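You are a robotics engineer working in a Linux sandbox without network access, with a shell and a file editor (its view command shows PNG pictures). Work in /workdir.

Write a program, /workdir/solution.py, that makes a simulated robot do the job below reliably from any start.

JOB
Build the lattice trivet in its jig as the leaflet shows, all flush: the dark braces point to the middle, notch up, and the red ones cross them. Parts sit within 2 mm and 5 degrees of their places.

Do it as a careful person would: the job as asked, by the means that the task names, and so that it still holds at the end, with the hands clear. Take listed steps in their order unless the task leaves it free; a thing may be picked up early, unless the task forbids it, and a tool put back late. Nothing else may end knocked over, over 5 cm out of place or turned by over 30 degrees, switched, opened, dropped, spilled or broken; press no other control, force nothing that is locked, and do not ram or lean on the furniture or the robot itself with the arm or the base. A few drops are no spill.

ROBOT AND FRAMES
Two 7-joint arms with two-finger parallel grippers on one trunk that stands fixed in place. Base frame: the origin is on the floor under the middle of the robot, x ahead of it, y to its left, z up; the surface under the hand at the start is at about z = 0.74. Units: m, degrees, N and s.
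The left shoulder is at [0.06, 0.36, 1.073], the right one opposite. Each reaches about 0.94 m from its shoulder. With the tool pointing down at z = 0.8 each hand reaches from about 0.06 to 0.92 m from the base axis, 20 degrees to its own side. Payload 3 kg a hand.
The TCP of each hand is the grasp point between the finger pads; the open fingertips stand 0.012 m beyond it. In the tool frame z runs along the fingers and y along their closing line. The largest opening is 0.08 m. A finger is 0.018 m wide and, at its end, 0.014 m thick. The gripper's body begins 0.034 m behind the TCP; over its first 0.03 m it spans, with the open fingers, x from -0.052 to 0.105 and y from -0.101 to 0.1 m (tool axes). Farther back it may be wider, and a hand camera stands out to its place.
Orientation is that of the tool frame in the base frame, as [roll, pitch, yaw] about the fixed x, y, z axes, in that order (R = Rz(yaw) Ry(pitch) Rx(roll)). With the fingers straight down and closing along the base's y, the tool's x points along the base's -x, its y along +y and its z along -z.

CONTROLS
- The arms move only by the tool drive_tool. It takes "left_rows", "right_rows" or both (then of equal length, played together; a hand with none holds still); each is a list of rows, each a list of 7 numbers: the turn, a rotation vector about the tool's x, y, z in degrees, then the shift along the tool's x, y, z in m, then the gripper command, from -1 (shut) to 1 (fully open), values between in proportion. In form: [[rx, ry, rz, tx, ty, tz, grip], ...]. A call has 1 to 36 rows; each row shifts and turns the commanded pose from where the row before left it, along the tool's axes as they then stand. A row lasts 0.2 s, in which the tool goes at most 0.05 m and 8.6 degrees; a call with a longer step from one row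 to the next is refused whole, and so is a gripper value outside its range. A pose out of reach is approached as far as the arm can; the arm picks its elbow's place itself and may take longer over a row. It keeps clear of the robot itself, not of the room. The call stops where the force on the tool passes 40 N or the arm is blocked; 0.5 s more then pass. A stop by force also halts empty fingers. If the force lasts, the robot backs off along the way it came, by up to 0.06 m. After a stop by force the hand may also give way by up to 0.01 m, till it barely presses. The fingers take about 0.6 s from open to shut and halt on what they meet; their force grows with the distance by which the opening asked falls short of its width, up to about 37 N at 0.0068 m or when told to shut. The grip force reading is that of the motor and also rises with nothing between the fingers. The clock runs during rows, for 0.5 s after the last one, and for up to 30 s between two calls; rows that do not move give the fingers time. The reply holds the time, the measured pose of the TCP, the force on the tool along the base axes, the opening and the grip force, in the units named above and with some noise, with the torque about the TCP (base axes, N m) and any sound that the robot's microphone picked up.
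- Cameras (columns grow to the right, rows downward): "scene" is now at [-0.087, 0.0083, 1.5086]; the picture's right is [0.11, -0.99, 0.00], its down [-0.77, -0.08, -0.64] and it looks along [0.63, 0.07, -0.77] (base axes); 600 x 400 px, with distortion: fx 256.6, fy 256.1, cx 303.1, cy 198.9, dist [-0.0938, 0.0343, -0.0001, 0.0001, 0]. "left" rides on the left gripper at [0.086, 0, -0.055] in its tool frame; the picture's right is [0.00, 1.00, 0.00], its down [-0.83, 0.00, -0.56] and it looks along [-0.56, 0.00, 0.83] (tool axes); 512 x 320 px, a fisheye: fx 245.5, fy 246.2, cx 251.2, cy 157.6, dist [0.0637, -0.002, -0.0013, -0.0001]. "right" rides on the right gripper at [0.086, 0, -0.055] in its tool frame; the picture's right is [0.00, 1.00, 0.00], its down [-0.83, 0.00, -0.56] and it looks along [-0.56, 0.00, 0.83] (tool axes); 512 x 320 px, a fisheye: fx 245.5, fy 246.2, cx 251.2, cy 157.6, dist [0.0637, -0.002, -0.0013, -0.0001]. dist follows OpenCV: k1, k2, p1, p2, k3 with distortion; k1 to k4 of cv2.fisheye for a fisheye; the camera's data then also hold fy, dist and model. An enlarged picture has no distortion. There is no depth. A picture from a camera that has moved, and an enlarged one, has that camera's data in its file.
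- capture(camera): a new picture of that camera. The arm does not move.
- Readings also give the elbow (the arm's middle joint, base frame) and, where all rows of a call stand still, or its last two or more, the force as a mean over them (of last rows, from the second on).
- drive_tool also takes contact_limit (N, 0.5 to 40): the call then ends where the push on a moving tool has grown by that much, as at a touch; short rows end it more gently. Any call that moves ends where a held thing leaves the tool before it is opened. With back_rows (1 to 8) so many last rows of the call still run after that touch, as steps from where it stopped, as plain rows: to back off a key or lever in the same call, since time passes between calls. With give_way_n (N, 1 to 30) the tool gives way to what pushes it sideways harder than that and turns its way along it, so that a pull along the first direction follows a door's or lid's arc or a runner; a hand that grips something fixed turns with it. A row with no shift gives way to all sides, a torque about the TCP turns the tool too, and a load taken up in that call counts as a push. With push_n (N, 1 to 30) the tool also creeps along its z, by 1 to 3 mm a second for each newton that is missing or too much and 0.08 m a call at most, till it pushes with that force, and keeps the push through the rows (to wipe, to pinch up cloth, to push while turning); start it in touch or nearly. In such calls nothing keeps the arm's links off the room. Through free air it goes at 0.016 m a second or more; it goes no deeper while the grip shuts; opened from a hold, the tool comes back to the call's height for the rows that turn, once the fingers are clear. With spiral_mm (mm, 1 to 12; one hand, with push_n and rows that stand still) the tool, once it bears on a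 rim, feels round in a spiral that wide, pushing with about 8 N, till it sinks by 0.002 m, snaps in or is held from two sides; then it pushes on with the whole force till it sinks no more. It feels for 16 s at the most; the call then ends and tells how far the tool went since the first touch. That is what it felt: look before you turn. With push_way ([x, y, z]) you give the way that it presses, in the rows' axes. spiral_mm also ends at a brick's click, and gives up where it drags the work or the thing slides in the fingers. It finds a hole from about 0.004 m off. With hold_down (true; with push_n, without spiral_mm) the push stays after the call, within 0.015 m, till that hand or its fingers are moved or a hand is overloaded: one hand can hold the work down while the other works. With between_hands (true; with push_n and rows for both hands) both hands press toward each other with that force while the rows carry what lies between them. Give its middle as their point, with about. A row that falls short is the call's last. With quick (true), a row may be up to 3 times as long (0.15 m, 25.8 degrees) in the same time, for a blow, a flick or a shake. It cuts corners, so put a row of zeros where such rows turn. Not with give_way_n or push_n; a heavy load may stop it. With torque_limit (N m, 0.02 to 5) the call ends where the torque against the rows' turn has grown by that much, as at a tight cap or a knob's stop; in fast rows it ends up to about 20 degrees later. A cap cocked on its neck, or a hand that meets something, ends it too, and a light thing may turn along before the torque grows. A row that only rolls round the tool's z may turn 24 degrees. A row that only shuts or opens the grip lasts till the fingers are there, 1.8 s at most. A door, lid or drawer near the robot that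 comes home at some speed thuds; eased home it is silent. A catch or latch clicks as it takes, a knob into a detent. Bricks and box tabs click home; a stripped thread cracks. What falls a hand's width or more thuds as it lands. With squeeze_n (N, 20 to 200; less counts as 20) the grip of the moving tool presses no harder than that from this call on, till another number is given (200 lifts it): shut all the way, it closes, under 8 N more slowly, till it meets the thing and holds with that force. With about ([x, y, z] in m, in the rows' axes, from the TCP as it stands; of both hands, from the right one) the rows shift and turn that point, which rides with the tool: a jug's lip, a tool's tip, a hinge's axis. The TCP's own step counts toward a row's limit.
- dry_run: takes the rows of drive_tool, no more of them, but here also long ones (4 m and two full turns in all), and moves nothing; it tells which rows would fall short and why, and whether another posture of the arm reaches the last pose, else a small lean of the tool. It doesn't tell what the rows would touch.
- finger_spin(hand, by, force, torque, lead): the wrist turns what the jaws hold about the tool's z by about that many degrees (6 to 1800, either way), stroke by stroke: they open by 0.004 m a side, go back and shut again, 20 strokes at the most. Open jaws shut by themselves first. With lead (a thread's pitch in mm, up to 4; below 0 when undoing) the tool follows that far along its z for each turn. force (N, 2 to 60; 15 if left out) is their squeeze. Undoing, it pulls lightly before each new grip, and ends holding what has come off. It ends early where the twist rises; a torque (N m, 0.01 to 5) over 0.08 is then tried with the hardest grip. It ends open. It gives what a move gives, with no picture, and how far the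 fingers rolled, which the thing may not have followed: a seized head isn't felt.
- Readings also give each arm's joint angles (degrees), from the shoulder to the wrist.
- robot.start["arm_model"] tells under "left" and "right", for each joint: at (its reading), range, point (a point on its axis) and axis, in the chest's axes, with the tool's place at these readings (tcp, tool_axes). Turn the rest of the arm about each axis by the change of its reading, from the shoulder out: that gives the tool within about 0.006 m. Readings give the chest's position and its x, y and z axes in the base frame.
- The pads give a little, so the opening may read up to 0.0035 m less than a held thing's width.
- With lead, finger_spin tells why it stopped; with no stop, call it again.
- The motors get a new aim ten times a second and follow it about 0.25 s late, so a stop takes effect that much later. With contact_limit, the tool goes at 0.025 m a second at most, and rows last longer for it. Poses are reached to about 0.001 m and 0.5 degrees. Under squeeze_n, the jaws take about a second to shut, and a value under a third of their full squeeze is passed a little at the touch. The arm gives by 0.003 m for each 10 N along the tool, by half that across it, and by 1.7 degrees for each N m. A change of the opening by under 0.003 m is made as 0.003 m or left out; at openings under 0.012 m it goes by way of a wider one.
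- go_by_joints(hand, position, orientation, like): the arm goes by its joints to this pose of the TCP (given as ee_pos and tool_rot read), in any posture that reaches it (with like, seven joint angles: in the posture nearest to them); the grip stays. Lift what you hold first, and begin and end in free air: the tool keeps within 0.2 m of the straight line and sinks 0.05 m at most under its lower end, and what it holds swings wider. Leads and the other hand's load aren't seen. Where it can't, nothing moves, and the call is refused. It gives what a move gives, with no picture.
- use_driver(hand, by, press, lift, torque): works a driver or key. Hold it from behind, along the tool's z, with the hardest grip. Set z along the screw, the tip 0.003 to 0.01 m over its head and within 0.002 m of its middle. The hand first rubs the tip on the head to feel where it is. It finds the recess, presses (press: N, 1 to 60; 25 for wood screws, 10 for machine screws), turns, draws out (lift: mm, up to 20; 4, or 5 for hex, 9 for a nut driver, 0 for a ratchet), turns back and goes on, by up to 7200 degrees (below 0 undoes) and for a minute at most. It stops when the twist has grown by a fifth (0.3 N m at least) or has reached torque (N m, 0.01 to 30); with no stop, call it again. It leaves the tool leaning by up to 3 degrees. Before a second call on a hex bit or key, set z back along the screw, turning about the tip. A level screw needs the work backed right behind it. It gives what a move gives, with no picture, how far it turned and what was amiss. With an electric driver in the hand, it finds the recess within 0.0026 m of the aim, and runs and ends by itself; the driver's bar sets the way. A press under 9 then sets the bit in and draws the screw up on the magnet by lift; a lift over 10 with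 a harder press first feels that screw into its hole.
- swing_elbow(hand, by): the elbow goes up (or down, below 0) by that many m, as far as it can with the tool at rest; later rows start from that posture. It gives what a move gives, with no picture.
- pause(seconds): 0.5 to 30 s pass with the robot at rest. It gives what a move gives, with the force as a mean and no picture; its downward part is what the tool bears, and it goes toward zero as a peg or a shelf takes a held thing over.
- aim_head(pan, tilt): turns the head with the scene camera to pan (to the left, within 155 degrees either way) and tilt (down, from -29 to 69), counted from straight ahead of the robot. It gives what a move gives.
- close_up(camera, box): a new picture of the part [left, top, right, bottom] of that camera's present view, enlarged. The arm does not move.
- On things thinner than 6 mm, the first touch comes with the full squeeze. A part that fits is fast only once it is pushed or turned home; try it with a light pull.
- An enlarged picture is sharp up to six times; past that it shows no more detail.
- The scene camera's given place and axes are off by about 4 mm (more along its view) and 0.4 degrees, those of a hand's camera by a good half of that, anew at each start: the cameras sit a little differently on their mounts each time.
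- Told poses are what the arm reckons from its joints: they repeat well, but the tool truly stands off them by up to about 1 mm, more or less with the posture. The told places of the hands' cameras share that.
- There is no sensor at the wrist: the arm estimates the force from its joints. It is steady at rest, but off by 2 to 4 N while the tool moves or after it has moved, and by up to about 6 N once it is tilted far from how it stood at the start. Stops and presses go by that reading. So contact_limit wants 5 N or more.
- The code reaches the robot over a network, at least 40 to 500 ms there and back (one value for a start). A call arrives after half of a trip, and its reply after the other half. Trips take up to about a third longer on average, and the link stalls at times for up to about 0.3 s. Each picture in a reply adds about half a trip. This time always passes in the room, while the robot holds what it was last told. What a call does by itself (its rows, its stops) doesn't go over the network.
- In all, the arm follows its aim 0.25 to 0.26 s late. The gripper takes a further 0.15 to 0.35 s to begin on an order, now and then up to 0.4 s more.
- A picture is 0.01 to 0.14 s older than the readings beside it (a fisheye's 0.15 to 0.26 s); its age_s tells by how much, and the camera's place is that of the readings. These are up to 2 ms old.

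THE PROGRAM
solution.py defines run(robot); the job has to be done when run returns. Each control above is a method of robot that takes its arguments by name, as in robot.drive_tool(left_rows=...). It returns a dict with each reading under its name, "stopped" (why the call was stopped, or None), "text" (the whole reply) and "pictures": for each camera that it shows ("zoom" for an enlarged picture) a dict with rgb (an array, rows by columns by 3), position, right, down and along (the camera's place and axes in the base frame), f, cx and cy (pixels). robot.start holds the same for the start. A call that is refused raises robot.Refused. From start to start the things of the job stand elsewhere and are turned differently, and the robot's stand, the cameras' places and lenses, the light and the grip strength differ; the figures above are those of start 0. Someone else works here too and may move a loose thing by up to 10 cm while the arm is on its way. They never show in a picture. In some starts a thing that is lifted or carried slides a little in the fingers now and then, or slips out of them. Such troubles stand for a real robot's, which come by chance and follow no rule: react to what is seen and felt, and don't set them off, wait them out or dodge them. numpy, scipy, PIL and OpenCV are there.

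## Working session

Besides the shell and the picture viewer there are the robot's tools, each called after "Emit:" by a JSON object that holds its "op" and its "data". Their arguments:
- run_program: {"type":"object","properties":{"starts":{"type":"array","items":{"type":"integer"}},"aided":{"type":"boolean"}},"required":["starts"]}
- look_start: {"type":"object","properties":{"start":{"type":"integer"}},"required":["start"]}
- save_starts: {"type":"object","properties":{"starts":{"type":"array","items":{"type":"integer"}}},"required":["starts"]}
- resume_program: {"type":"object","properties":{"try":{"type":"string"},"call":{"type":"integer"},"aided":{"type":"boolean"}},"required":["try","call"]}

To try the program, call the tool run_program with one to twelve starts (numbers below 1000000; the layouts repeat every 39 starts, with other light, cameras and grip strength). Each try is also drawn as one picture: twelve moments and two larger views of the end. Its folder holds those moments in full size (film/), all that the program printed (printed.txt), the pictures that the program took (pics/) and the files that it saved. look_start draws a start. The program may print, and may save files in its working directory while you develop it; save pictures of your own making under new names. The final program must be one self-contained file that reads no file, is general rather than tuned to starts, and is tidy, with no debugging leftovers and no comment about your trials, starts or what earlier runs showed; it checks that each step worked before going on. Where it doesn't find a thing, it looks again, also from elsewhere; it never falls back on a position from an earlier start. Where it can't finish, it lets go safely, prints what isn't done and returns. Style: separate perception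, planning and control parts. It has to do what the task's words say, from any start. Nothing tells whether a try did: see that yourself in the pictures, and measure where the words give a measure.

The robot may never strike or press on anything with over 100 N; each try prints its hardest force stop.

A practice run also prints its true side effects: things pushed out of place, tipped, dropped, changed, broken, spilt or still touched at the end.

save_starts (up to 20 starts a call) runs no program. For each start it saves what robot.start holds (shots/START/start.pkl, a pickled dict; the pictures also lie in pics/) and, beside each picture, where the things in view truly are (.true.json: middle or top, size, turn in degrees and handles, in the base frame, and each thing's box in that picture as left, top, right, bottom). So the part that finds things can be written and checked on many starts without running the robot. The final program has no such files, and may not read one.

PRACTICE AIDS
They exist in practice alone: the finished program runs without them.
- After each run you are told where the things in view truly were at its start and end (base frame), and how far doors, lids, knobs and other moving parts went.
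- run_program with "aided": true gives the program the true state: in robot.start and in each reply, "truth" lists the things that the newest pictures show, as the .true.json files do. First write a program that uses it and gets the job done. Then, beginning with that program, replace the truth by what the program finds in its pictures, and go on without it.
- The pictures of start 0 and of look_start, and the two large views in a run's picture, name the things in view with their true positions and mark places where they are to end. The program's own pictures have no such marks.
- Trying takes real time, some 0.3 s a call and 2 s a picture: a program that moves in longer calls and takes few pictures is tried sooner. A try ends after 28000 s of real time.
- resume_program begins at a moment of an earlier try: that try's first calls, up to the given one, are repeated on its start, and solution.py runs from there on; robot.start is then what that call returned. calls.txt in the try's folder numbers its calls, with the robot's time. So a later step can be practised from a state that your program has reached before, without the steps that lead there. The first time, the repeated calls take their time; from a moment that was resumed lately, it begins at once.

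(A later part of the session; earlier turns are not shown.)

```bash
cd /workdir && cat src/c_finding.py
```

```text
# ------------------------------------------------------------------------------------------------
# Perception: finding things on the table
# ------------------------------------------------------------------------------------------------

class Overhead:
    """A picture redrawn from above, as if all that it shows lay at one height."""

    def __init__(self, view, origin, half_size, cell):
        self.view, self.origin, self.cell = view, origin, cell
        self.points = grid(span(half_size[0], cell), span(half_size[1], cell), 0)
        self.shape = len(span(half_size[0], cell)), len(span(half_size[1], cell))
        self.pixels = view.project(apply(origin, self.points))
        self.known = self.shown = view.shows(self.pixels).reshape(self.shape)
        tones = lookup(view.tones(0.7), self.pixels).reshape(*self.shape, 3)
        self.tones = tones - self._table_tone(tones)

    def _table_tone(self, tones):
        """The tone of the bare table at each cell; light and lens tint it unevenly."""
        grey = self.known & (norm(tones[..., 1:], axis=2) < 0.6)
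        table = np.median(tones[grey], axis=0) if grey.any() else np.zeros(3)
        for tolerance in (0.3, 0.2):
            bare = (self.known & (norm(tones - table, axis=2) < tolerance)).astype(np.float32)[..., None]
            sums = cv2.blur(np.dstack([tones * bare, bare]), (round(0.15 / self.cell),) * 2)
            table = (sums[..., :3] + 0.02 * table) / (sums[..., 3:] + 0.02)
        return table

    def hide(self, bodies, material):
        """Leaves out the cells that show one of these bodies, unless something of the material covers it."""
        covers = {}
        for body in bodies:
            for own, corners in zip(body.solid.materials, body.solid.corners):
                outline = cv2.convexHull(self.view.project(apply(body.pose, corners)).round().astype(np.int32))
                cv2.fillConvexPoly(covers.setdefault(own, np.zeros(self.view.rgb.shape[:2], np.uint8)), outline, 1)
        self.known = self.shown.copy()
        for own, cover in covers.items():
            free = lookup(cv2.dilate(cover, np.ones((3, 3))), self.pixels).reshape(self.shape) == 0
            if own not in (None, "paper"):
                free |= self.unlikeness(material) < self.unlikeness(own) - 0.05
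            self.known &= free

    def unlikeness(self, material):
        return norm((self.tones - TONES[material] - (SIDE_SHADE / 3, 0, 0)) * (0.7, 1, 1), axis=2)

    def likeness(self, material):
        """From 0 to 1, how much each cell has the colour of a material."""
        light, hue = self.tones[..., 0], self.tones[..., 1:]
        if material == "paper":
            alike = np.clip(light / 0.3, 0, 1) * np.exp(-(norm(hue, axis=2) / 0.35) ** 2)
        else:
            own = TONES[material]
            amount = hue @ own[1:] / (own[1:] @ own[1:])
            stray = norm(hue - amount[..., None] * own[1:], axis=2)
            alike = np.clip(2 * amount - 0.3, 0, 1) * np.exp(-(stray / (0.15 + 0.3 * norm(hue, axis=2))) ** 2)
            alike *= np.clip(2.5 - 3 * np.abs(light - own[0] - SIDE_SHADE / 3), 0, 1)
        return (alike * self.known).astype(np.float32)

    def match(self, patches, yaws):
        """The best score and yaw at each cell for a pattern of (material, weight, middle, size) patches."""
        layers = {material: self.likeness(material) for material in {patch[0] for patch in patches}}
        steps = span(max(norm(np.abs(middle) + np.divide(size, 2)) for _, _, middle, size in patches), self.cell)
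        offsets = grid(steps, steps, 0)
        best, best_yaw = np.full(self.shape, -np.inf), np.zeros(self.shape)
        for yaw in yaws:
            local, kernels = apply(turn(yaw=-yaw), offsets)[:, :2], dict.fromkeys(layers, 0)
            for material, weight, middle, size in patches:
                inside = np.clip((np.divide(size, 2) - np.abs(local - middle)) / self.cell + 0.5, 0, 1).prod(1)
                kernels[material] += weight * inside.reshape(len(steps), -1) / inside.sum()
            score = sum(cv2.filter2D(layers[material], -1, kernel, borderType=cv2.BORDER_CONSTANT)
                        for material, kernel in kernels.items())
            best_yaw[score > best] = yaw
            best = np.maximum(best, score)
        return best.ravel(), best_yaw.ravel()

    def pose_at(self, index, yaw):
        return self.origin @ shift(*self.points[index]) @ turn(yaw=yaw)


def stitch(pictures):
    """One picture out of enlarged tiles that a camera took without moving."""
    focal = np.mean([picture["f"] for picture in pictures])
    corners = np.vstack([(np.array([(0, 0), picture["rgb"].shape[1::-1]]) - [picture["cx"], picture["cy"]])
                         * focal / picture["f"] for picture in pictures])
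    centre, size = -corners.min(0), np.ptp(corners, axis=0).astype(int)
    total = np.zeros((size[1], size[0], 4), np.float32)
    for picture in pictures:
        rows, columns = picture["rgb"].shape[:2]
        feather = np.outer(np.bartlett(rows), np.bartlett(columns))[..., None] ** 2
        zoom = focal / picture["f"]
        warp = np.c_[np.eye(2) * zoom, centre - zoom * np.array([picture["cx"], picture["cy"]])]
        total += cv2.warpAffine(np.dstack([picture["rgb"] * feather, feather]), warp, tuple(size))
    rgb = np.where(total[..., 3:] > 0, total[..., :3] / np.maximum(total[..., 3:], 1e-20), 90)
    return dict(pictures[0], rgb=rgb, f=focal, cx=centre[0], cy=centre[1])


def level(across, yaw, height=0.0, tilt=0.0):
    """The doubt about a thing that stands on a level surface."""
    return across, across, height, tilt, tilt, yaw


def find_jig(view, table_height):
    overhead = Overhead(view, shift(0.65, 0, table_height + BASE_HEIGHT * MM), (0.35, 0.5), 4 * MM)
    patches = [("blue", 0.5, (0, 0), (0.24, 0.2))] + [("rail", 0.25, (0, y), (0.24, 0.024)) for y in (-0.116, 0.116)]
    score, yaw = overhead.match(patches, span(90, 3))
    jig = Frame(overhead.pose_at(score.argmax(), yaw[score.argmax()]), solid=JIG)
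    search(view, jig, [jig], jig, nudges(span(8, 2), span(8, 2), yaw=span(3, 1)), blur=3)
    fit([view], [jig], [jig], {jig: level(5, 2, height=3)}, reaches=(8, 5, 3))
    return jig if score.max() > 0.5 and support(view, jig, [jig]) > 0.4 else None


def find_table_edge(view, table, yaw):
    """How far from its origin, in that direction, the wooden band round the table lies."""
    overhead = Overhead(view, table @ turn(yaw=yaw) @ shift(0.5), (0.3, 0.45), 3 * MM)
    warmth = overhead.tones[..., 1:] @ TONES["rail"][1:] * overhead.known
    ridge = np.median(warmth - ndimage.median_filter(warmth, (13, 1)), axis=1)
    return 0.5 + span(0.3, overhead.cell)[(ridge > 0.6 * ridge.max()).argmax()]


def find_leaflet(view, table, jig):
    """The leaflet, found by its lower edge behind the jig."""
    overhead = Overhead(view, table @ shift(0.17), (0.13, 0.45), 3 * MM)
    patches = [("paper", 1, (0.012, 0), (0.024, 0.42)), ("paper", -1, (-0.008, 0), (0.016, 0.42))]
    patches += [("paper", -0.25, (0.012, y), (0.024, 0.02)) for y in (-0.225, 0.225)]
    score, yaw = overhead.match(patches, span(20, 2))
    leaflet = Frame(overhead.pose_at(score.argmax(), yaw[score.argmax()]), solid=LEAFLET)
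    search(view, leaflet, [jig, leaflet], leaflet, nudges(span(8, 1), span(16, 1), yaw=span(2, 0.5)))
    fit([view], [leaflet], [jig, leaflet], {leaflet: level(4, 1)})
    return leaflet if score.max() > 0.4 else None


class Part(Frame):
    """A bar or a brace, with the support that it last had. It is inspected once a hand camera has seen it."""

    def __init__(self, kind, local, parent=None):
        super().__init__(local, parent, kind.solid)
        self.kind, self.support, self.inspected = kind, 1.0, False
        self.spine = grid(span(kind.length / 2 - 2 * MM, 4 * MM), 0, 0)

    @property
    def stance(self):
        """How far it is rolled about its length: NOTCH_UP, NOTCH_DOWN or, on a side, 90 or 270."""
        return round(np.degrees(np.arctan2(self.pose[2, 1], self.pose[2, 2])) / 90) % 4 * 90

    @property
    def spot(self):
        """The frame under its middle, on what it rests on."""
        return self.pose @ inv(resting(self.kind, self.stance))

    def gaps(self, other):
        """How far each point of its spine lies outside another body."""
        return other.solid.distance(apply(inv(other.pose) @ self.pose, self.spine))


def standing_height(kind, stance):
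    return kind.width if stance % 180 else HEIGHT * MM


def resting(kind, stance):
    """The pose of a part above the spot that it rests on."""
    return shift(z=standing_height(kind, stance) / 2) @ turn(roll=stance)


def around(spot, kind, slack=10):
    """Spots that keep the ends of a part within about slack mm of where they are on this one, which comes first."""
    swing = np.degrees(slack * MM / kind.length)
    spots = spot @ nudges(span(slack, slack / 6), span(slack, slack / 8), yaw=span(swing, swing / 4))
    return np.roll(spots, -(len(spots) // 2), axis=0)


def on_top(spots, kind, bodies):
    """Spots on the table, raised and tilted as a part over each of them would lie on the bodies."""
    middle, heights = 150, np.zeros((300, 300), np.float32)
    pieces = [apply(inv(spots[0]) @ body.pose, corners) / MM for body in bodies for corners in body.solid.corners]
    for corners in sorted(pieces, key=lambda corners: corners[:, 2].max()):
        outline = cv2.convexHull((corners[:, :2] + middle).round().astype(np.int32))
        cv2.fillConvexPoly(heights, outline, corners[:, 2].max())
    along = span(kind.length / 2 - 3 * MM, 3 * MM)
    under = lookup(heights, apply(inv(spots[0]) @ spots, grid(along, 0, 0))[..., :2] / MM + middle)
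    # It comes to rest at the slope that brings its middle lowest.
    slopes = span(0.04, MM) / kind.length
    lowest = (under[:, None] - np.outer(slopes, along / MM).astype(np.float32)).max(2)
    best = (lowest + np.abs(slopes)).argmin(1)
    steps = np.zeros((len(spots), 6))
    steps[:, 2], steps[:, 4] = lowest[np.arange(len(spots)), best], -np.degrees(np.arctan(slopes[best]))
    return spots @ twist(steps)


def streaks(overhead, kind):
    """Spots, the best first, where a streak of a part's colour and length lies."""
    colour, length = kind.colour, kind.length
    patches = [(colour, 1, (0, 0), (length, 0.008))]
    patches += [(colour, -0.2, (0, side * 0.017), (length, 0.006)) for side in (1, -1)]
    patches += [(colour, -0.1, (side * (length / 2 + 0.014), 0), (0.012, 0.008)) for side in (1, -1)]
    score, yaw = overhead.match(patches, np.arange(-90, 90, 0.45 / length))
    while score.max() > 0.25:
        best = score.argmax()
        yield overhead.pose_at(best, yaw[best])
        near = apply(turn(yaw=-yaw[best]), overhead.points - overhead.points[best])
        score[(np.abs(near[:, 0]) < 0.85 * length) & (np.abs(near[:, 1]) < 0.014)] = 0


ARM_DOUBT, HEAD_DOUBT = (0.7, 0.7, 0.7, 0.15, 0.15, 0.15), (6, 6, 8, 0.4, 0.4, 0.4)
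CLEARLY_SEEN, SEEN, GONE = 0.75, 0.55, 0.3


class Scene:
    """What is known of the table and the things on it."""

    def __init__(self, jig):
        self.jig = jig
        self.lattice = Frame(np.eye(4), jig)
        self.leaflet = self.wall = self.middle = self.half_size = None
        self.loose, self.built, self.failed_poses = [], {}, []
        self.awaited = None

    @property
    def table(self):
        return self.jig.pose @ shift(z=-BASE_HEIGHT * MM)

    def parts(self, without=None):
        return [part for part in [*self.built.values(), *self.loose] if part is not without]

    def bodies(self, without=None):
        return [self.jig, self.leaflet] + self.parts(without)

    def missing(self, kind):
        return kind.count - sum(part.kind is kind for part in self.parts())

    def is_stray(self, part):
        """Whether a part lies on or against something, and not flat on the table."""
        corners = grid(part.spine[[0, -1], 0], (-0.02, 0.02), 0)
        return apply(inv(self.table) @ part.spot, corners)[:, 2].max() > 3 * MM

    def find_table(self, view):
        far, left, near, right = (find_table_edge(view, self.table, yaw) for yaw in (0, 90, 180, 270))
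        self.wall = Frame(self.table @ shift(far), solid=WALL)
        self.middle = self.table @ shift((far - near) / 2, (left - right) / 2)
        self.half_size = np.array([far + near, left + right]) / 2 - 0.02

    def is_over_table(self, points, margin=0.0):
        return (np.abs(apply(inv(self.middle), points)[..., :2]) < self.half_size - margin).all((-1, -2))

    def align(self, view, frame, doubt):
        """Corrects a frame that the camera rides on by the jig, as far as that is in view."""
        fit([view], [self.jig], self.bodies(), {frame: doubt}, reaches=(8, 5, 3))

    def settle(self, view, kind, spots, likely, without=None):
        """The part, near one of the spots and in any stance, that suits the picture best."""
        tries = []
        blur = max(1.5, round(0.8 * MM * view.focal / norm(spots[0][:3, 3] - view.camera.pose[:3, 3])))
        for stance in (NOTCH_UP, NOTCH_DOWN, 90, 270):
            foot = Frame(spots[0])
            part = Part(kind, resting(kind, stance), foot)
            bodies = self.bodies(without) + [part]
            search(view, part, bodies, foot, inv(spots[0]) @ spots, blur)
            for penalty, doubt in ((0, level(2, 2, height=0.5)), (0.1, (2, 2, 4, 15, 3, 2))):
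                fit([view], [part], bodies, {foot: doubt}, reaches=(2 * blur + 2 * bool(penalty), 2 * blur, 2))
                seen = Part(kind, part.pose)
                seen.support, detail = Outline(view, part, bodies).agreement()
                tries.append((seen.support + detail / 25 + 0.08 * (stance in likely) - penalty, seen))
                if not self.is_stray(part):
                    break
        return max(tries, key=lambda attempt: attempt[0])[1]

    def guesses(self, overhead, kind, suspects):
        """Sets of spots to try for a part: along the streaks of its colour, and over the suspects."""
        overhead.hide(self.bodies() + overhead.view.blockers, kind.colour)
        for spot in itertools.islice(streaks(overhead, kind), self.missing(kind) + 3):
            spot[2, 3] = self.table[2, 3]
            yield on_top(around(spot, kind), kind, [self.jig] + self.parts())
        for suspect in suspects:
            if suspect.kind is kind and self.missing(kind):
                tilt = np.degrees(HEIGHT * MM / kind.length)
                yield suspect.spot @ nudges((0, -2, 2), z=np.arange(0, 18, 2), pitch=np.r_[0:6, -5:0] * tilt / 5)

    def is_plausible(self, view, part):
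        """Whether a newly seen part lies over the table and in sight, and neither in nor right before another."""
        def clashes(other):
            return np.mean(part.gaps(other) < 0) > 0.3 or view.covers(other, [part]) < 0.3 * view.covers(other)

        return (self.is_over_table(apply(part.pose, part.spine)) and view.covers(part, self.loose) > 0.55
                and not any(map(clashes, self.parts())))

    def find_loose_parts(self, view, middle, half_size, inspecting=False):
        """Looks anew for the loose parts that a view shows round a point of the table, the clearest first."""
        overhead = Overhead(view, middle @ shift(z=12 * MM), half_size, 2 * MM)
        trusted = [part for part in self.loose if part.inspected and not inspecting]
        suspects = list(filter(None, [*filter(self.is_stray, self.loose), self.awaited]))
        self.loose = [part for part in self.loose if view.covers(part) < 0.9]
        for needed, kind in itertools.product((CLEARLY_SEEN, SEEN), KINDS):
            for spots in self.guesses(overhead, kind, suspects):
                part = self.settle(view, kind, spots, kind.stances)
                if part.support > needed and self.is_plausible(view, part):
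                    part.inspected = inspecting
                    same = [old for old in trusted if old.kind is kind and part.gaps(old).max() < 4 * MM]
                    self.loose.append(same[0] if same else part)
                if self.missing(kind) < 0:
                    alike = [each for each in self.loose if each.kind is kind]
                    self.loose.remove(min(alike, key=lambda each: each.support + 0.2 * each.inspected))

    def check_built(self, view):
        """Forgets the built parts that a view shows to be gone, and names those that seem to stand proud."""
        proud = []
        for name, part in list(self.built.items()):
            seat, ends = part.local, apply(part.pose, part.spine[[0, -1]])
            fit([view], [part], self.bodies(), {part: (0.5, 0.3, 2, 0.5, 0.15 / part.kind.length, 0.2)})
            if support(view, part, self.bodies()) < GONE:
                del self.built[name]
            elif (apply(part.pose, part.spine[[0, -1]]) - ends)[:, 2].max() > 1.5 * MM:
                proud.append(name)
            part.local = seat
        return proud

    def measure_hold(self, view, tool, load):
        """The held part's pose in the tool and its support; the same fit corrects the tool and the lattice."""
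        grip = Frame(np.eye(4), tool)
        held = Part(load.kind, load.local, grip)
        bodies = self.bodies() + [held]
        steady, slid = (0.7, 0.3, 0.35, 0.5, 0.35, 0.3), (1, 0.3, 1, 0.5, 1, 0.3)
        # Seen end on, a part shows its tilt poorly; so it is taken to have stayed unless it clearly slid.
        fit([view], [held], bodies, {grip: steady})
        stayed = support(view, held, bodies)
        search(view, held, bodies, grip, nudges(x=span(6, 1), z=span(4, 1), pitch=span(8, 1)))
        fit([view], [held], bodies, {grip: slid})
        if support(view, held, bodies) < stayed + 0.08:
            grip.local = np.eye(4)
        near = [part for part in self.built.values() if view.covers(part) > 0]
        seats = [part.local for part in near]
        self.lattice.local = np.eye(4)
        doubts = {tool: ARM_DOUBT, grip: steady, **{part: level(0.25, 0.1) for part in near}}
        if len(self.built) >= len(LINES):
            doubts[self.lattice] = level(0.4, 0.15)
        fit([view], [held, self.jig] + near, bodies, doubts, reaches=(8, 5, 3, 2))
        share = support(view, held, bodies)
        for part, seat in zip(near, seats):
            part.local = seat
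        return grip.local @ load.local, share

    def clearance(self, poses, points, without=None):
        """How near the points (x, y, z, radius), moved by any of the poses, come to anything; 0.02 m at most."""
        moved = apply(np.reshape(poses, (-1, 4, 4)), points[:, :3]).reshape(-1, 3)
        radii = np.resize(points[:, 3], len(moved))
        least = min(0.02, (moved[:, 2] - radii).min() - self.table[2, 3])
        for body in self.bodies(without) + [self.wall]:
            local = apply(inv(body.pose), moved)
            near = ((local > body.solid.low - 0.025) & (local < body.solid.high + 0.025)).all(1)
            least = (body.solid.distance(local[near]) - radii[near]).min(initial=least)
        return least
```

```bash
cd /workdir && cat src/d_planning.py
```

```text
# ------------------------------------------------------------------------------------------------
# Planning
# ------------------------------------------------------------------------------------------------

# A place is where a part belongs, in the jig's frame. Lowered into it, the part first meets something when
# it is entry above its seat. Its way in is a list of steps for the end that goes first: how far toward that
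# end and how high over the entry (mm), and how steeply it dips. That end is pushed against its stop, which
# leaves all the play to the other. The upper bars go in level, guided by their notches.
Place = namedtuple("Place", "name kind stance pose entry way")
INTO_SLOTS = ((-1.5, 3, 1.6), (-1.5, 0, 1.6), (-1.5, -3.5, 1.6),
              (1.4, -3.5, 1.6), (1.4, -3.5, 1.6), (1.4, -4, 0.8), (1.4, -4.5, 0))
INTO_NOTCHES = ((0, 3, 0),)
INTO_CORNERS = ((-1.5, 3, 4), (-1.5, 0.3, 4), (-1.5, -2.3, 4),
                (0.9, -2.3, 4), (0.9, -2.3, 4), (0.9, -2.4, 2), (0.9, -2.5, 0), (0, -4.5, 0))


def leaflet_steps():
    """The sixteen places, in the order of the leaflet."""
    def place(name, kind, stance, x, y, yaw, entry, way):
        pose = shift(x * MM, y * MM) @ turn(yaw=yaw) @ resting(kind, stance)
        return Place(name, kind, stance, pose, entry * MM, way)

    steps = [place(f"lower bar {n}", BAR, NOTCH_UP, x, 0, 90, RAIL_HEIGHT, INTO_SLOTS) for n, x in enumerate(-LINES, 1)]
    steps += [place(f"upper bar {n}", BAR, NOTCH_DOWN, 0, y, 0, HEIGHT, INTO_NOTCHES)
              for n, y in enumerate(LINES[[1, 2, 0, 3]], 1)]
    for kind, stance, slant in ((DARK, NOTCH_UP, 45), (RED, NOTCH_DOWN, -45)):
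        steps += [place(f"{kind.name} {n}", kind, stance, x, y, slant * np.sign(x * y), HEIGHT, INTO_CORNERS)
                  for n, (x, y) in enumerate(grid((PITCH, -PITCH), (PITCH, -PITCH)), 1)]
    return steps


SIDES, OTHER = {"right": -1, "left": 1}, {"right": "left", "left": "right"}
ARM_LENGTH, HAND_LENGTH, WRIST_OFFSET, WRIST_RANGE = 0.7194, 0.207, 0.088, (-209, 119)
CARRY_HEIGHT = (BASE_HEIGHT + HEIGHT + 20) * MM
GRIP_DEPTH, RELEASE_PLAY, WIDE_OPEN, STAND_OFF = 8.5 * MM, 6 * MM, 0.08, 0.1


def shoulder(side):
    return np.array([0.06, 0.36 * SIDES[side], 1.073])


def wrist_state(side, poses):
    """For tool poses, the wrist's distance from the shoulder and the angle of its last joint."""
    tool_x, tool_z = poses[..., :3, 0], poses[..., :3, 2]
    flange = poses[..., :3, 3] - HAND_LENGTH * tool_z - shoulder(side)
    outward = flange - (flange * tool_z).sum(-1, keepdims=True) * tool_z
    outward /= norm(outward, axis=-1, keepdims=True)
    roll = np.degrees(np.arctan2((np.cross(outward, tool_x) * tool_z).sum(-1), -(outward * tool_x).sum(-1)))
    return norm(flange - WRIST_OFFSET * outward, axis=-1), (SIDES[side] * roll + 225) % 360 - 225


def strain(side, poses):
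    """A cost for tool poses near the arm's limits; infinite beyond them."""
    stretch, roll = wrist_state(side, poses)
    spare_length = np.minimum(ARM_LENGTH - stretch, stretch - 0.24)
    spare_roll = np.minimum(roll - WRIST_RANGE[0], WRIST_RANGE[1] - roll)
    cost = 4 * np.maximum(1 - spare_length / 0.025, 0) ** 2 + 3 * np.maximum(1 - spare_roll / 20, 0) ** 2
    return np.where((spare_length > 0.002) & (spare_roll > 3), cost, np.inf)


def hand_points(opening):
    """Points (x, y, z, radius) that cover the hand, in the tool frame."""
    y = opening / MM / 2
    half = np.vstack([
        grid(span(9, 4.5), y + np.array([0, 7, 14]), (FINGERTIP, 6, 0, -7), 0),
        grid(span(10, 10), y + 20, -18, 1), grid(span(10, 10), y + 26, -27, 1),
        grid(span(18, 9), np.linspace(0, 94, 12), -40, 6), grid(span(14, 7), 97, (-44, -52, -65, -80, -95), 7),
        grid((-19, 19), 100, -36, 2),
        grid((-22, 22), np.linspace(0, 94, 10), (-55, -70), 7), grid((-28, 28), np.linspace(0, 90, 8), -95, 8),
        grid((-49, -40), (0, 13), (-40, -52, -64, -76), 6), grid((78, 88, 95), (0, 11), (-47, -58), 6),
        grid(102, (0, 11), (-58, -70), 6), grid(span(60, 30), (0, 30, 60), -125, 20)])
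    return np.vstack([half, half * [1, -1, 1, 1]]) * MM


def load_points(kind, hold):
    """Points (x, y, z, radius) that cover a part in the hand."""
    spine = apply(hold, grid(span(kind.length / 2 - 4 * MM, 8 * MM), 0, (-5 * MM, 5 * MM)))
    return np.c_[spine, np.full(len(spine), 6 * MM)]


def sweep(side, start, goal):
    """Tool poses a row apart from start to goal, in an arc about the shoulder that the wrist can follow."""
    ends, centre = [], shift(*shoulder(side))
    for pose in (start, goal):
        x, y, z = pose[:3, 3] - shoulder(side)
        bearing = np.degrees(np.arctan2(y, x))
        roll, pitch, yaw = Rotation.from_matrix(pose[:3, :3]).as_euler("xyz", degrees=True)
        expected = bearing + 180 + SIDES[side] * wrist_state(side, pose)[1]
        ends.append(np.r_[np.hypot(x, y), z, bearing, roll % 360, pitch, yaw + 360 * round((expected - yaw) / 360)])
    change = ends[1] - ends[0]
    length = norm([*change[:2], np.radians(change[2]) * max(ends[0][0], ends[1][0])])
    count = int(1.6 * max(length / 0.048, np.abs(change[3:]).sum() / 8.4)) + 1
    shares = (1 - np.cos(np.linspace(0, np.pi, count + 1)[1:])) / 2
    return np.array([centre @ turn(yaw=bearing) @ shift(radius, 0, z) @ turn(roll, pitch, yaw - bearing)
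                     for radius, z, bearing, roll, pitch, yaw in ends[0] + shares[:, None] * change])


def route(scene, side, start, goal, points, without=None):
    """Tool poses from start to goal that keep the points clear, or None; it turns well before the leaflet."""
    def drawn_back(pose, limit):
        return shift(min(limit - pose[0, 3], 0)) @ pose

    front = scene.leaflet.pose[0, 3]
    ways = [[]] + [[drawn_back(start, front - gap), drawn_back(goal, front - gap)] for gap in (0.12, 0.2, 0.3)]
    for way in ways:
        stops = [start] + way + [goal]
        path = np.concatenate([sweep(side, a, b) for a, b in zip(stops, stops[1:])])
        needed = min(0.015, scene.clearance([start, goal], points, without) - MM)
        within_reach = np.isfinite(strain(side, path))
        if within_reach[within_reach.argmax():].all() and scene.clearance(path, points, without) > needed:
            return path
    return None


def grip_pose(top, yaw, offset, lean, depth):
    """The tool over a spot: its camera toward yaw, its fingertips offset that way and depth below top."""
    tip = shift(offset, 0, top - depth + 9 * MM * abs(np.sin(np.radians(lean))))
    return turn(yaw=yaw) @ tip @ turn(pitch=lean) @ turn(roll=180) @ shift(z=-FINGERTIP * MM)


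def lifted(pose, height):
    return shift(z=height) @ pose


def aloft(scene, tool, points):
    """The tool pose, raised till all the points pass well over the lattice."""
    lowest = (apply(tool, points[:, :3])[:, 2] - points[:, 3]).min()
    return lifted(tool, max(scene.table[2, 3] + CARRY_HEIGHT - lowest, 0))


def crowding(clearance):
    return 3 * max(1 - clearance / 0.006, 0) ** 2 if clearance > 0.0005 else np.inf


def ill_luck(scene, tool):
    """A cost for a tool pose over which things have gone wrong more than once."""
    near = [norm((pose - tool)[:2, 3]) < 0.02 and norm(untwist(inv(pose) @ tool)[3:]) < 5 for pose in scene.failed_poses]
    return 3 * max(sum(near) - 1, 0)


def cheapest(options, finish, most=4000):
    """The cheapest option after finish, which is slow, has completed it and added to its cost."""
    best = None
    for option in sorted((option for option in options if np.isfinite(option.cost)), key=lambda each: each.cost)[:most]:
        if best and option.cost >= best.cost - 0.2:
            break
        option = finish(option)
        if np.isfinite(option.cost) and (not best or option.cost < best.cost):
            best = option
    return best


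# A carry takes a part with the tool at pick, in the frame of the part's spot, and the fingers opening wide.
# The part then lies at hold in the tool frame and is brought to the pose goal. If the other hand is to take
# it over there, next_hold is where it lies in that hand.
Carry = namedtuple("Carry", "cost side part pick opening hold goal next_hold", defaults=[None])


def loaded_points(kind, hold):
    return np.vstack([hand_points(held_width(kind, hold)), load_points(kind, hold)])


def held_width(kind, hold):
    return (kind.length, kind.width, HEIGHT * MM)[np.abs(hold[1, :3]).argmax()]


def with_pick(scene, carry):
    """The carry with the opening that leaves most room on the way down, and the cost of that room."""
    part, tool = carry.part, carry.part.spot @ carry.pick
    way_down = [lifted(tool, height) for height in (0, 0.01, 0.025, CARRY_HEIGHT)]
    skew = np.arccos(min(abs(carry.pick[0, :3] @ carry.hold[:3, 0]), 1))
    least = held_width(part.kind, carry.hold) / np.cos(skew) + 0.02 * np.tan(skew)
    cost, opening = min((crowding(scene.clearance(way_down, hand_points(opening))), -opening)
                        for opening in np.minimum(np.add(least, (0.006, 0.01, 0.016)), WIDE_OPEN))
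    if skew > 0.1:
        cost += crowding(scene.clearance(lifted(tool, 0.02), load_points(part.kind, carry.hold), without=part))
    return carry._replace(cost=carry.cost + cost + ill_luck(scene, tool), opening=-opening)


def has_route(scene, side, kind, hold, start, goal, without=None):
    points = loaded_points(kind, hold)
    return route(scene, side, aloft(scene, start, points), aloft(scene, goal, points), points, without) is not None


def release_height(scene, kind, tool, without=None):
    """The cost and the height of the best moment to let go, for a tool pose that would seat its part."""
    points = hand_points(kind.width + RELEASE_PLAY)
    return min((crowding(scene.clearance(lifted(tool, height), points, without)) + 150 * height, height)
               for height in (0, 0.004, 0.008, 0.01, 0.012))


def seat_pose(scene, place, flip, roll):
    """A part's pose in its place, rolled a little about the line where it enters."""
    pivot = place.pose @ turn(roll=-place.stance) @ shift(z=place.entry - HEIGHT * MM / 2)
    return scene.lattice.pose @ pivot @ turn(yaw=flip) @ turn(roll=roll) @ inv(pivot) @ place.pose


def entry_poses(seat, place, end):
    """Poses of a part from just over its place into it, with the given end (1 or -1) first."""
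    toe = seat @ turn(roll=-place.stance) @ shift(end * place.kind.length / 2, 0, -HEIGHT * MM / 2)
    return np.array([lifted(toe @ shift(end * x * MM) @ turn(pitch=end * pitch) @ inv(toe) @ seat, place.entry + z * MM)
                     for x, z, pitch in place.way])


def weaving(tool, pivot, lengthwise, swing):
    """Tool poses that swing about the frame pivot, more and more, while they shift along its x by lengthwise."""
    rows = np.arange(1, 36)
    steps = np.zeros((len(rows), 6))
    steps[:, 0] = lengthwise[0] * np.minimum(rows / 2, 1) + lengthwise[1] * np.sin(2 * np.pi * rows / 5)
    steps[:, 5] = swing * np.minimum(0.5 + rows / 30, 1) * np.sin(2 * np.pi * rows / 11.67)
    return pivot @ twist(steps) @ inv(pivot) @ tool


def plan_placing(scene, parts, place):
    """The best carry that takes one of the parts straight to its place, or None."""
    kind, options = place.kind, []
    offset = PITCH * MM if kind is BAR else 0.0
    rolls = (0, 3, -3, 6, -6) if place.entry < HEIGHT * MM else (0,)
    for end, lean in grid((0, 180), span(21, 7)):
        pick = grip_pose(HEIGHT * MM, end, offset, lean, GRIP_DEPTH)
        hold = inv(pick) @ resting(kind, place.stance)
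        for side, flip, roll in itertools.product(SIDES, (0, 180), rolls):
            goal = seat_pose(scene, place, flip, roll)
            cost = (lean / 10) ** 2 + abs(roll) / 3 + strain(side, goal @ inv(hold))
            options += [Carry(cost + strain(side, part.spot @ pick) + 0.5 * norm(part.pose[:3, 3] - shoulder(side)),
                              side, part, pick, None, hold, goal) for part in parts if np.isfinite(cost)]

    def finish(carry):
        part, tool = carry.part, carry.goal @ inv(carry.hold)
        carry = with_pick(scene, carry)
        cost = carry.cost + release_height(scene, kind, tool, part)[0] + ill_luck(scene, tool)
        if np.isinf(cost) or not has_route(scene, carry.side, kind, carry.hold, part.spot @ carry.pick, tool, part):
            cost = np.inf
        return carry._replace(cost=cost)

    return cheapest(options, finish)


def plan_turning(scene, parts, stance):
    """The best carry that holds one of the parts out to the other hand, or None.

    The hands grip it a quarter turn apart, so the one that takes it can stand it a quarter turn nearer to stance.
    """
    def end_grip(kind, stance, end):
        top = standing_height(kind, stance)
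        pick = grip_pose(top, end, PITCH * MM if kind is BAR else 0.022, 20, min(top - 2 * MM, 10 * MM))
        return pick, inv(pick) @ resting(kind, stance)

    options = []
    meetings = shift(0.48, 0, scene.table[2, 3] + 0.14) @ nudges(x=span(60, 30), yaw=np.r_[-30:31:15, 150:211:15])
    for part, end, quarter, side in itertools.product(parts, (0, 180), (90, -90), SIDES):
        if (part.stance + quarter - stance) % 360 == 180:
            continue
        pick, hold = end_grip(part.kind, part.stance, end)
        next_hold = end_grip(part.kind, (part.stance + quarter) % 360, 180 - end)[1]
        goals = meetings @ turn(roll=part.stance + quarter / 2)
        givers, takers = goals @ inv(hold), goals @ inv(next_hold)
        costs = strain(side, part.spot @ pick) + 5 * np.abs(goals[:, 1, 0]) + 10 * np.abs(goals[:, 0, 3] - 0.48)
        for back in (np.eye(4), shift(z=-STAND_OFF)):
            costs += strain(side, givers @ back) + strain(OTHER[side], takers @ back)
        options += [Carry(cost, side, part, pick, None, hold, goal, next_hold)
                    for cost, goal, giver in zip(costs, goals, givers) if giver[1, 2] * SIDES[side] < 0]

    def finish(carry):
        carry, part = with_pick(scene, carry), carry.part
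        passable = np.isfinite(carry.cost) and has_route(
            scene, carry.side, part.kind, carry.hold, part.spot @ carry.pick, carry.goal @ inv(carry.hold), part)
        return carry if passable else carry._replace(cost=np.inf)

    return cheapest(options, finish)


def free_spots(scene, kind):
    """Spots on the table where a part can stand well apart from everything."""
    spots = scene.middle @ nudges(*(span(half / MM, 50) for half in scene.half_size), yaw=np.arange(0, 360, 30))
    spines = apply(spots, grid(span(kind.length / 2, 0.02), 0, 0.01))
    free = scene.is_over_table(spines, margin=0.07) & (spines[..., 0].max(1) < scene.leaflet.pose[0, 3] - 0.05)
    for body in scene.bodies():
        local = apply(inv(body.pose), spines)
        outside = np.maximum(np.maximum(body.solid.low - local, local - body.solid.high), 0)
        free &= norm(outside, axis=2).min(1) > 0.04
    return spots[free]


def with_spot(scene, carry, start, spots, suits=None):
    """The carry with a goal on one of the spots, near the tool pose start, where the part suits."""
    side, kind, hold = carry.side, carry.part.kind, carry.hold
    goals = spots @ resting(kind, carry.part.stance)
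    tools = goals @ inv(hold)
    costs = (strain(side, tools) + 2 * norm(tools[:, :3, 3] - start[:3, 3], axis=1)
             + 8 * np.maximum(np.abs(norm(tools[:, :2, 3] - shoulder(side)[:2], axis=1) - 0.5) - 0.07, 0)
             + 8 * np.maximum(0.38 - tools[:, 0, 3], 0))
    points = hand_points(held_width(kind, hold) + 2 * RELEASE_PLAY)
    for index in np.argsort(costs)[:min(np.isfinite(costs).sum(), 600):5]:
        if (scene.clearance(lifted(tools[index], 2 * MM), points, carry.part) > MM
                and (not suits or suits(Part(kind, goals[index])))
                and has_route(scene, side, kind, hold, start, tools[index], carry.part)):
            return carry._replace(cost=carry.cost + costs[index], goal=goals[index])
    return carry._replace(cost=np.inf)


def any_grips(part):
    """Carries, still without a goal, that take a part anywhere along it or by its ends.

    A skew grip turns the part as it shuts. With leaning fingers it is apt to tip the part over.
    """
    kind, top, carries = part.kind, standing_height(part.kind, part.stance), []
    offsets = np.r_[span(0.0775, 0.0155), -0.106, 0.106] if kind is BAR else span(0.028, 0.014)
    depths = np.unique(np.minimum(np.array([4.5, 6.5, 9, 12]) * MM, top - 2 * MM))
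    skews, leans = span(60, 15), (-44, -36, -24, -12, 0, 12, 22)
    for end, offset, lean, roll, depth in grid((0, 180), offsets, leans, span(20, 10), depths):
        if depth + abs(roll) * 0.35 * MM > top - MM:
            continue
        square = grip_pose(top, end, offset, lean, depth)
        hold = inv(square) @ resting(kind, part.stance)
        point = turn(yaw=end) @ shift(offset, 0, top - depth / 2)
        picks = point @ nudges(yaw=skews) @ turn(roll) @ inv(point) @ square
        shallow = ((depths[-1] - depth) / (4.5 * MM)) ** 2
        costs = (lean / 25) ** 2 + (roll / 12) ** 2 + (skews / 20) ** 2 + (offset / kind.length * 3) ** 2 + shallow
        costs += (skews != 0) * (abs(lean) / 8 + abs(roll) / 5 + shallow) * (part.stance % 180 == 0)
        carries += [(cost, pick, hold) for cost, pick in zip(costs, picks)]
    for yaw, lean in grid((90, 270), leans) if kind.length < WIDE_OPEN else ():
        pick = grip_pose(top, yaw, -9 * MM * np.sin(np.radians(lean)), lean, depths[-1])
        carries.append((2 + (lean / 25) ** 2, pick, inv(pick) @ resting(kind, part.stance)))
    tools = part.spot @ np.array([pick for _, pick, _ in carries])
    return [Carry(cost + extra, side, part, pick, None, hold, None)
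            for side in SIDES for (cost, pick, hold), extra in zip(carries, strain(side, tools))]


def plan_fetching(scene, parts, suits=None):
    """The best carry that brings one of the parts, all of one kind, to a free spot where it suits, or None."""
    def finish(carry):
        carry = with_pick(scene, carry)
        if np.isinf(carry.cost):
            return carry
        return with_spot(scene, carry, carry.part.spot @ carry.pick, spots, suits)

    if not parts:
        return None
    spots = free_spots(scene, parts[0].kind)
    return cheapest([carry for part in parts for carry in any_grips(part)], finish)


Reach = namedtuple("Reach", "cost side tool")


def plan_reaching(scene, starts, tools, costs, points):
    """The best of the tool poses for either hand, given where each one starts, or None."""
    options = [Reach(cost + norm(untwist(inv(start) @ tool)[3:]) / 90 + 5 * norm((tool - start)[:3, 3]), side, tool)
               for side, start in starts.items() for tool, cost in zip(tools, costs + strain(side, tools))]
    return cheapest(options, lambda reach: reach._replace(
        cost=reach.cost + crowding(scene.clearance(reach.tool, points)) + ill_luck(scene, reach.tool)))


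def plan_pressing(scene, starts, spot):
    """The best way to put shut fingertips on a spot, or None."""
    ways, points = grid(np.arange(0, 360, 15), span(24, 8)), hand_points(0)
    tools = np.array([spot @ grip_pose(0, yaw, -9 * MM * np.sign(lean), lean, 0) for yaw, lean in ways])
    return plan_reaching(scene, starts, tools, (ways[:, 1] / 8) ** 2, points[points[:, 2] < -0.015])


def plan_looking(scene, starts, spot):
    """The best way to look down on a spot with a hand camera, or None."""
    ways, sighted = grid(np.arange(0, 360, 30), (0, 10, 20, 30)), shift(-0.082, 0, 0.194)
    tools = np.array([spot @ turn(yaw=yaw) @ turn(180, slant - 34) @ inv(sighted) for yaw, slant in ways])
    return plan_reaching(scene, starts, tools, (ways[:, 1] / 8) ** 2, hand_points(WIDE_OPEN))
```

```bash
cd /workdir && cat src/e_control.py
```

```text
# ------------------------------------------------------------------------------------------------
# Control: one arm, and the head
# ------------------------------------------------------------------------------------------------

TOUCH = 7


class Setback(Exception):
    """A step did not go as planned; the table has to be looked at again."""


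class Arm:
    """Moves one hand through poses and takes pictures with its camera."""

    FIELD_OF_VIEW = 37
    REST_JOINTS = [-60, 15, 0, 120, 0, 45, 0]

    def __init__(self, robot, side):
        self.robot, self.side = robot, side
        self.reply, self.asked_opening, self.load = robot.start, WIDE_OPEN, None
        self.aim = shift(*robot.start[f"{side}_ee_pos"])
        self.aim[:3, :3] = Rotation.from_matrix(np.transpose(robot.start["arm_model"][side]["tool_axes"])).as_matrix()
        picture = robot.start["pictures"][side]
        self.told_mount = inv(self.aim) @ camera_pose(picture)
        self.mount = Frame(self.told_mount)
        angle = np.radians(self.FIELD_OF_VIEW)
        radius = picture["f"] * angle * (1 + picture["dist"][0] * angle ** 2)
        self.box = [round(picture[middle] + sign * radius) for sign in (-1, 1) for middle in ("cx", "cy")]
        self.box = np.clip(self.box, 0, picture["rgb"].shape[1::-1] * 2).tolist()
        self.rest = shift(0.35, 0.86 * SIDES[side], 0.93) @ turn(180, 0, -120 * SIDES[side])
        self.goal = self.rest

    @property
    def pose(self):
        return shift(*self.reply[f"{self.side}_ee_pos"]) @ turn(*self.reply[f"{self.side}_tool_rot"])

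    @property
    def opening(self):
        return self.reply[f"{self.side}_grip_width"]

    @property
    def points(self):
        """Points that cover the hand and what it holds."""
        if self.load:
            return loaded_points(self.load.kind, self.load.local)
        return hand_points(max(self.opening, self.asked_opening))

    @property
    def is_resting(self):
        return norm((self.aim - self.rest)[:3, 3]) < 0.01

    @property
    def is_wound(self):
        """Whether the elbow has wandered so far that a joint may soon run into its end."""
        joints = self.reply[f"{self.side}_joint angles"]
        return joints[1] < 0 or abs(joints[2]) > 35

    def unwind(self):
        """Goes to rest by the joints, with the elbow up."""
        try:
            self.reply = self.robot.go_by_joints(hand=self.side, position=self.rest[:3, 3].tolist(),
                                                 orientation=[180, 0, heading(self.rest)], like=self.REST_JOINTS)
            self.catch_up(self.rest)
        except self.robot.Refused:
            self.move(self.rest)

    def drive(self, poses, **options):
        """Drives through the poses, a row each; says whether it got to the end without a stop."""
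        grip = float(np.clip(2 * self.asked_opening / WIDE_OPEN - 1, -1, 1))
        for first in range(0, len(poses), 36):
            chain = [self.aim, *poses[first:first + 36]]
            steps = [untwist(inv(a) @ b) for a, b in zip(chain, chain[1:])]
            rows = [[*step[3:].tolist(), *(step[:3] * MM).tolist(), grip] for step in steps]
            try:
                self.reply = self.robot.drive_tool(**{f"{self.side}_rows": rows}, **options)
            except self.robot.Refused as refusal:
                raise Setback(f"the {self.side} arm refused a move") from refusal
            stopped = self.reply["stopped"] or "stopped" in self.reply["text"]
            self.aim = chain[-1]
            if stopped:
                self.catch_up(min(chain, key=lambda pose: norm(untwist(inv(pose) @ self.pose))))
            if self.load and self.opening < 0.003:
                kind, self.load = self.load.kind, None
                raise Setback(f"a {kind.name} is not in the {self.side} hand")
            if stopped:
                return False
        return True

    def catch_up(self, aim):
        """Takes the tool's place as its aim; its turn too, unless that is as near to aim as the arm gets."""
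        pose = self.pose
        if norm(untwist(inv(aim) @ pose)[3:]) < 1:
            pose[:3, :3] = aim[:3, :3]
        self.aim = pose

    def follow(self, path):
        """Moves along a path through free air."""
        self.goal = path[-1]
        if not self.drive([*path, self.goal]):
            raise Setback(f"the {self.side} hand was stopped on its way")
        for _ in range(3):
            if self.is_off(self.goal, 2, 1):
                self.catch_up(self.aim)
                self.drive(sweep(self.side, self.aim, self.goal))
        if self.is_off(self.goal, 6, 3):
            self.catch_up(self.aim)
            raise Setback(f"the {self.side} hand fell short")

    def is_off(self, goal, millimetres, degrees):
        miss = untwist(inv(self.pose) @ goal)
        return norm(miss[:3]) > millimetres or norm(miss[3:]) > degrees

    def move(self, goal):
        self.follow(sweep(self.side, self.aim, goal))

    def land(self, goal, slack):
        """Brings the tool to within slack (mm and degrees) of a nearby goal.

        The arm rounds off small steps, so each try is a hop.
        """
        for _ in range(8):
            miss = untwist(inv(self.pose) @ goal)
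            off = np.abs(miss) > slack
            if not off.any():
                return
            aim = self.aim @ twist(miss * off)
            run_up = lifted(aim @ twist(-np.sign(miss) * off * (2.5, 2.5, 0, 1.2, 1.2, 1.2)), 0.005)
            if not self.drive([*sweep(self.side, self.aim, run_up), aim, aim]):
                raise Setback(f"the {self.side} hand met something")

    def feel(self, step, force=TOUCH):
        """Shifts the tool slowly by a step; says whether it met something on the way."""
        shares = np.linspace(0, 1, int(norm(step) / 0.003) + 2)[1:]
        return not self.drive([shift(*share * np.asarray(step)) @ self.aim for share in shares], contact_limit=force)

    def lower(self, depth, force=TOUCH):
        return self.feel((0, 0, -depth), force)

    def rub(self, poses, force):
        """Goes through the poses while it presses down."""
        self.drive(poses, push_n=force, push_way=(-self.aim[2, :3]).tolist())
        self.catch_up(self.aim)

    def set_opening(self, opening):
        self.asked_opening = opening
        self.drive([self.aim])

    def grip(self, kind, hold):
        """Shuts the fingers on a part that is to lie at hold."""
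        wide = self.asked_opening
        self.set_opening(0)
        if not -4 * MM < self.opening - held_width(kind, hold) < 2 * MM:
            self.set_opening(wide)
            raise Setback(f"the {self.side} fingers did not close on a {kind.name}")
        self.load = Part(kind, hold)

    def release(self, play):
        width, self.load = held_width(self.load.kind, self.load.local), None
        self.set_opening(width + play)

    def look(self):
        """A view, and the frame of the tool in it; that frame's own pose is the error of the readings."""
        picture = self.robot.close_up(camera=self.side, box=self.box)["pictures"]["zoom"]
        tool = Frame(np.eye(4), Frame(self.pose))
        fingers = Frame(np.eye(4), tool, fingers_solid(self.opening))
        return View(picture, Frame(self.mount.local, tool), [fingers]), tool


class Head:
    """Takes a sharp picture of all that the arms can reach."""

    REACHED = grid((0.26, 1.1), (-0.72, 0.8), 0.74)

    def __init__(self, robot):
        self.robot, self.mount_error = robot, np.eye(4)

    def look(self, pan):
        self.robot.aim_head(pan=pan, tilt=48)
        whole = self.robot.capture(camera="scene")["pictures"]["scene"]
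        pixels = View(whole, Frame(camera_pose(whole))).project(self.REACHED)
        size = np.array(whole["rgb"].shape[1::-1])
        low, high = np.maximum(pixels.min(0), 0), np.minimum(pixels.max(0), size)
        tile = (high - low) / (3, 2)
        boxes = [np.clip([low + index * tile - 3, low + (index + 1) * tile + 3], 0, size)
                 for index in grid(range(3), range(2))]
        picture = stitch([self.robot.close_up(camera="scene", box=box.round().astype(int).ravel().tolist())
                          ["pictures"]["zoom"] for box in boxes])
        return View(picture, Frame(self.mount_error, Frame(camera_pose(picture))))
```

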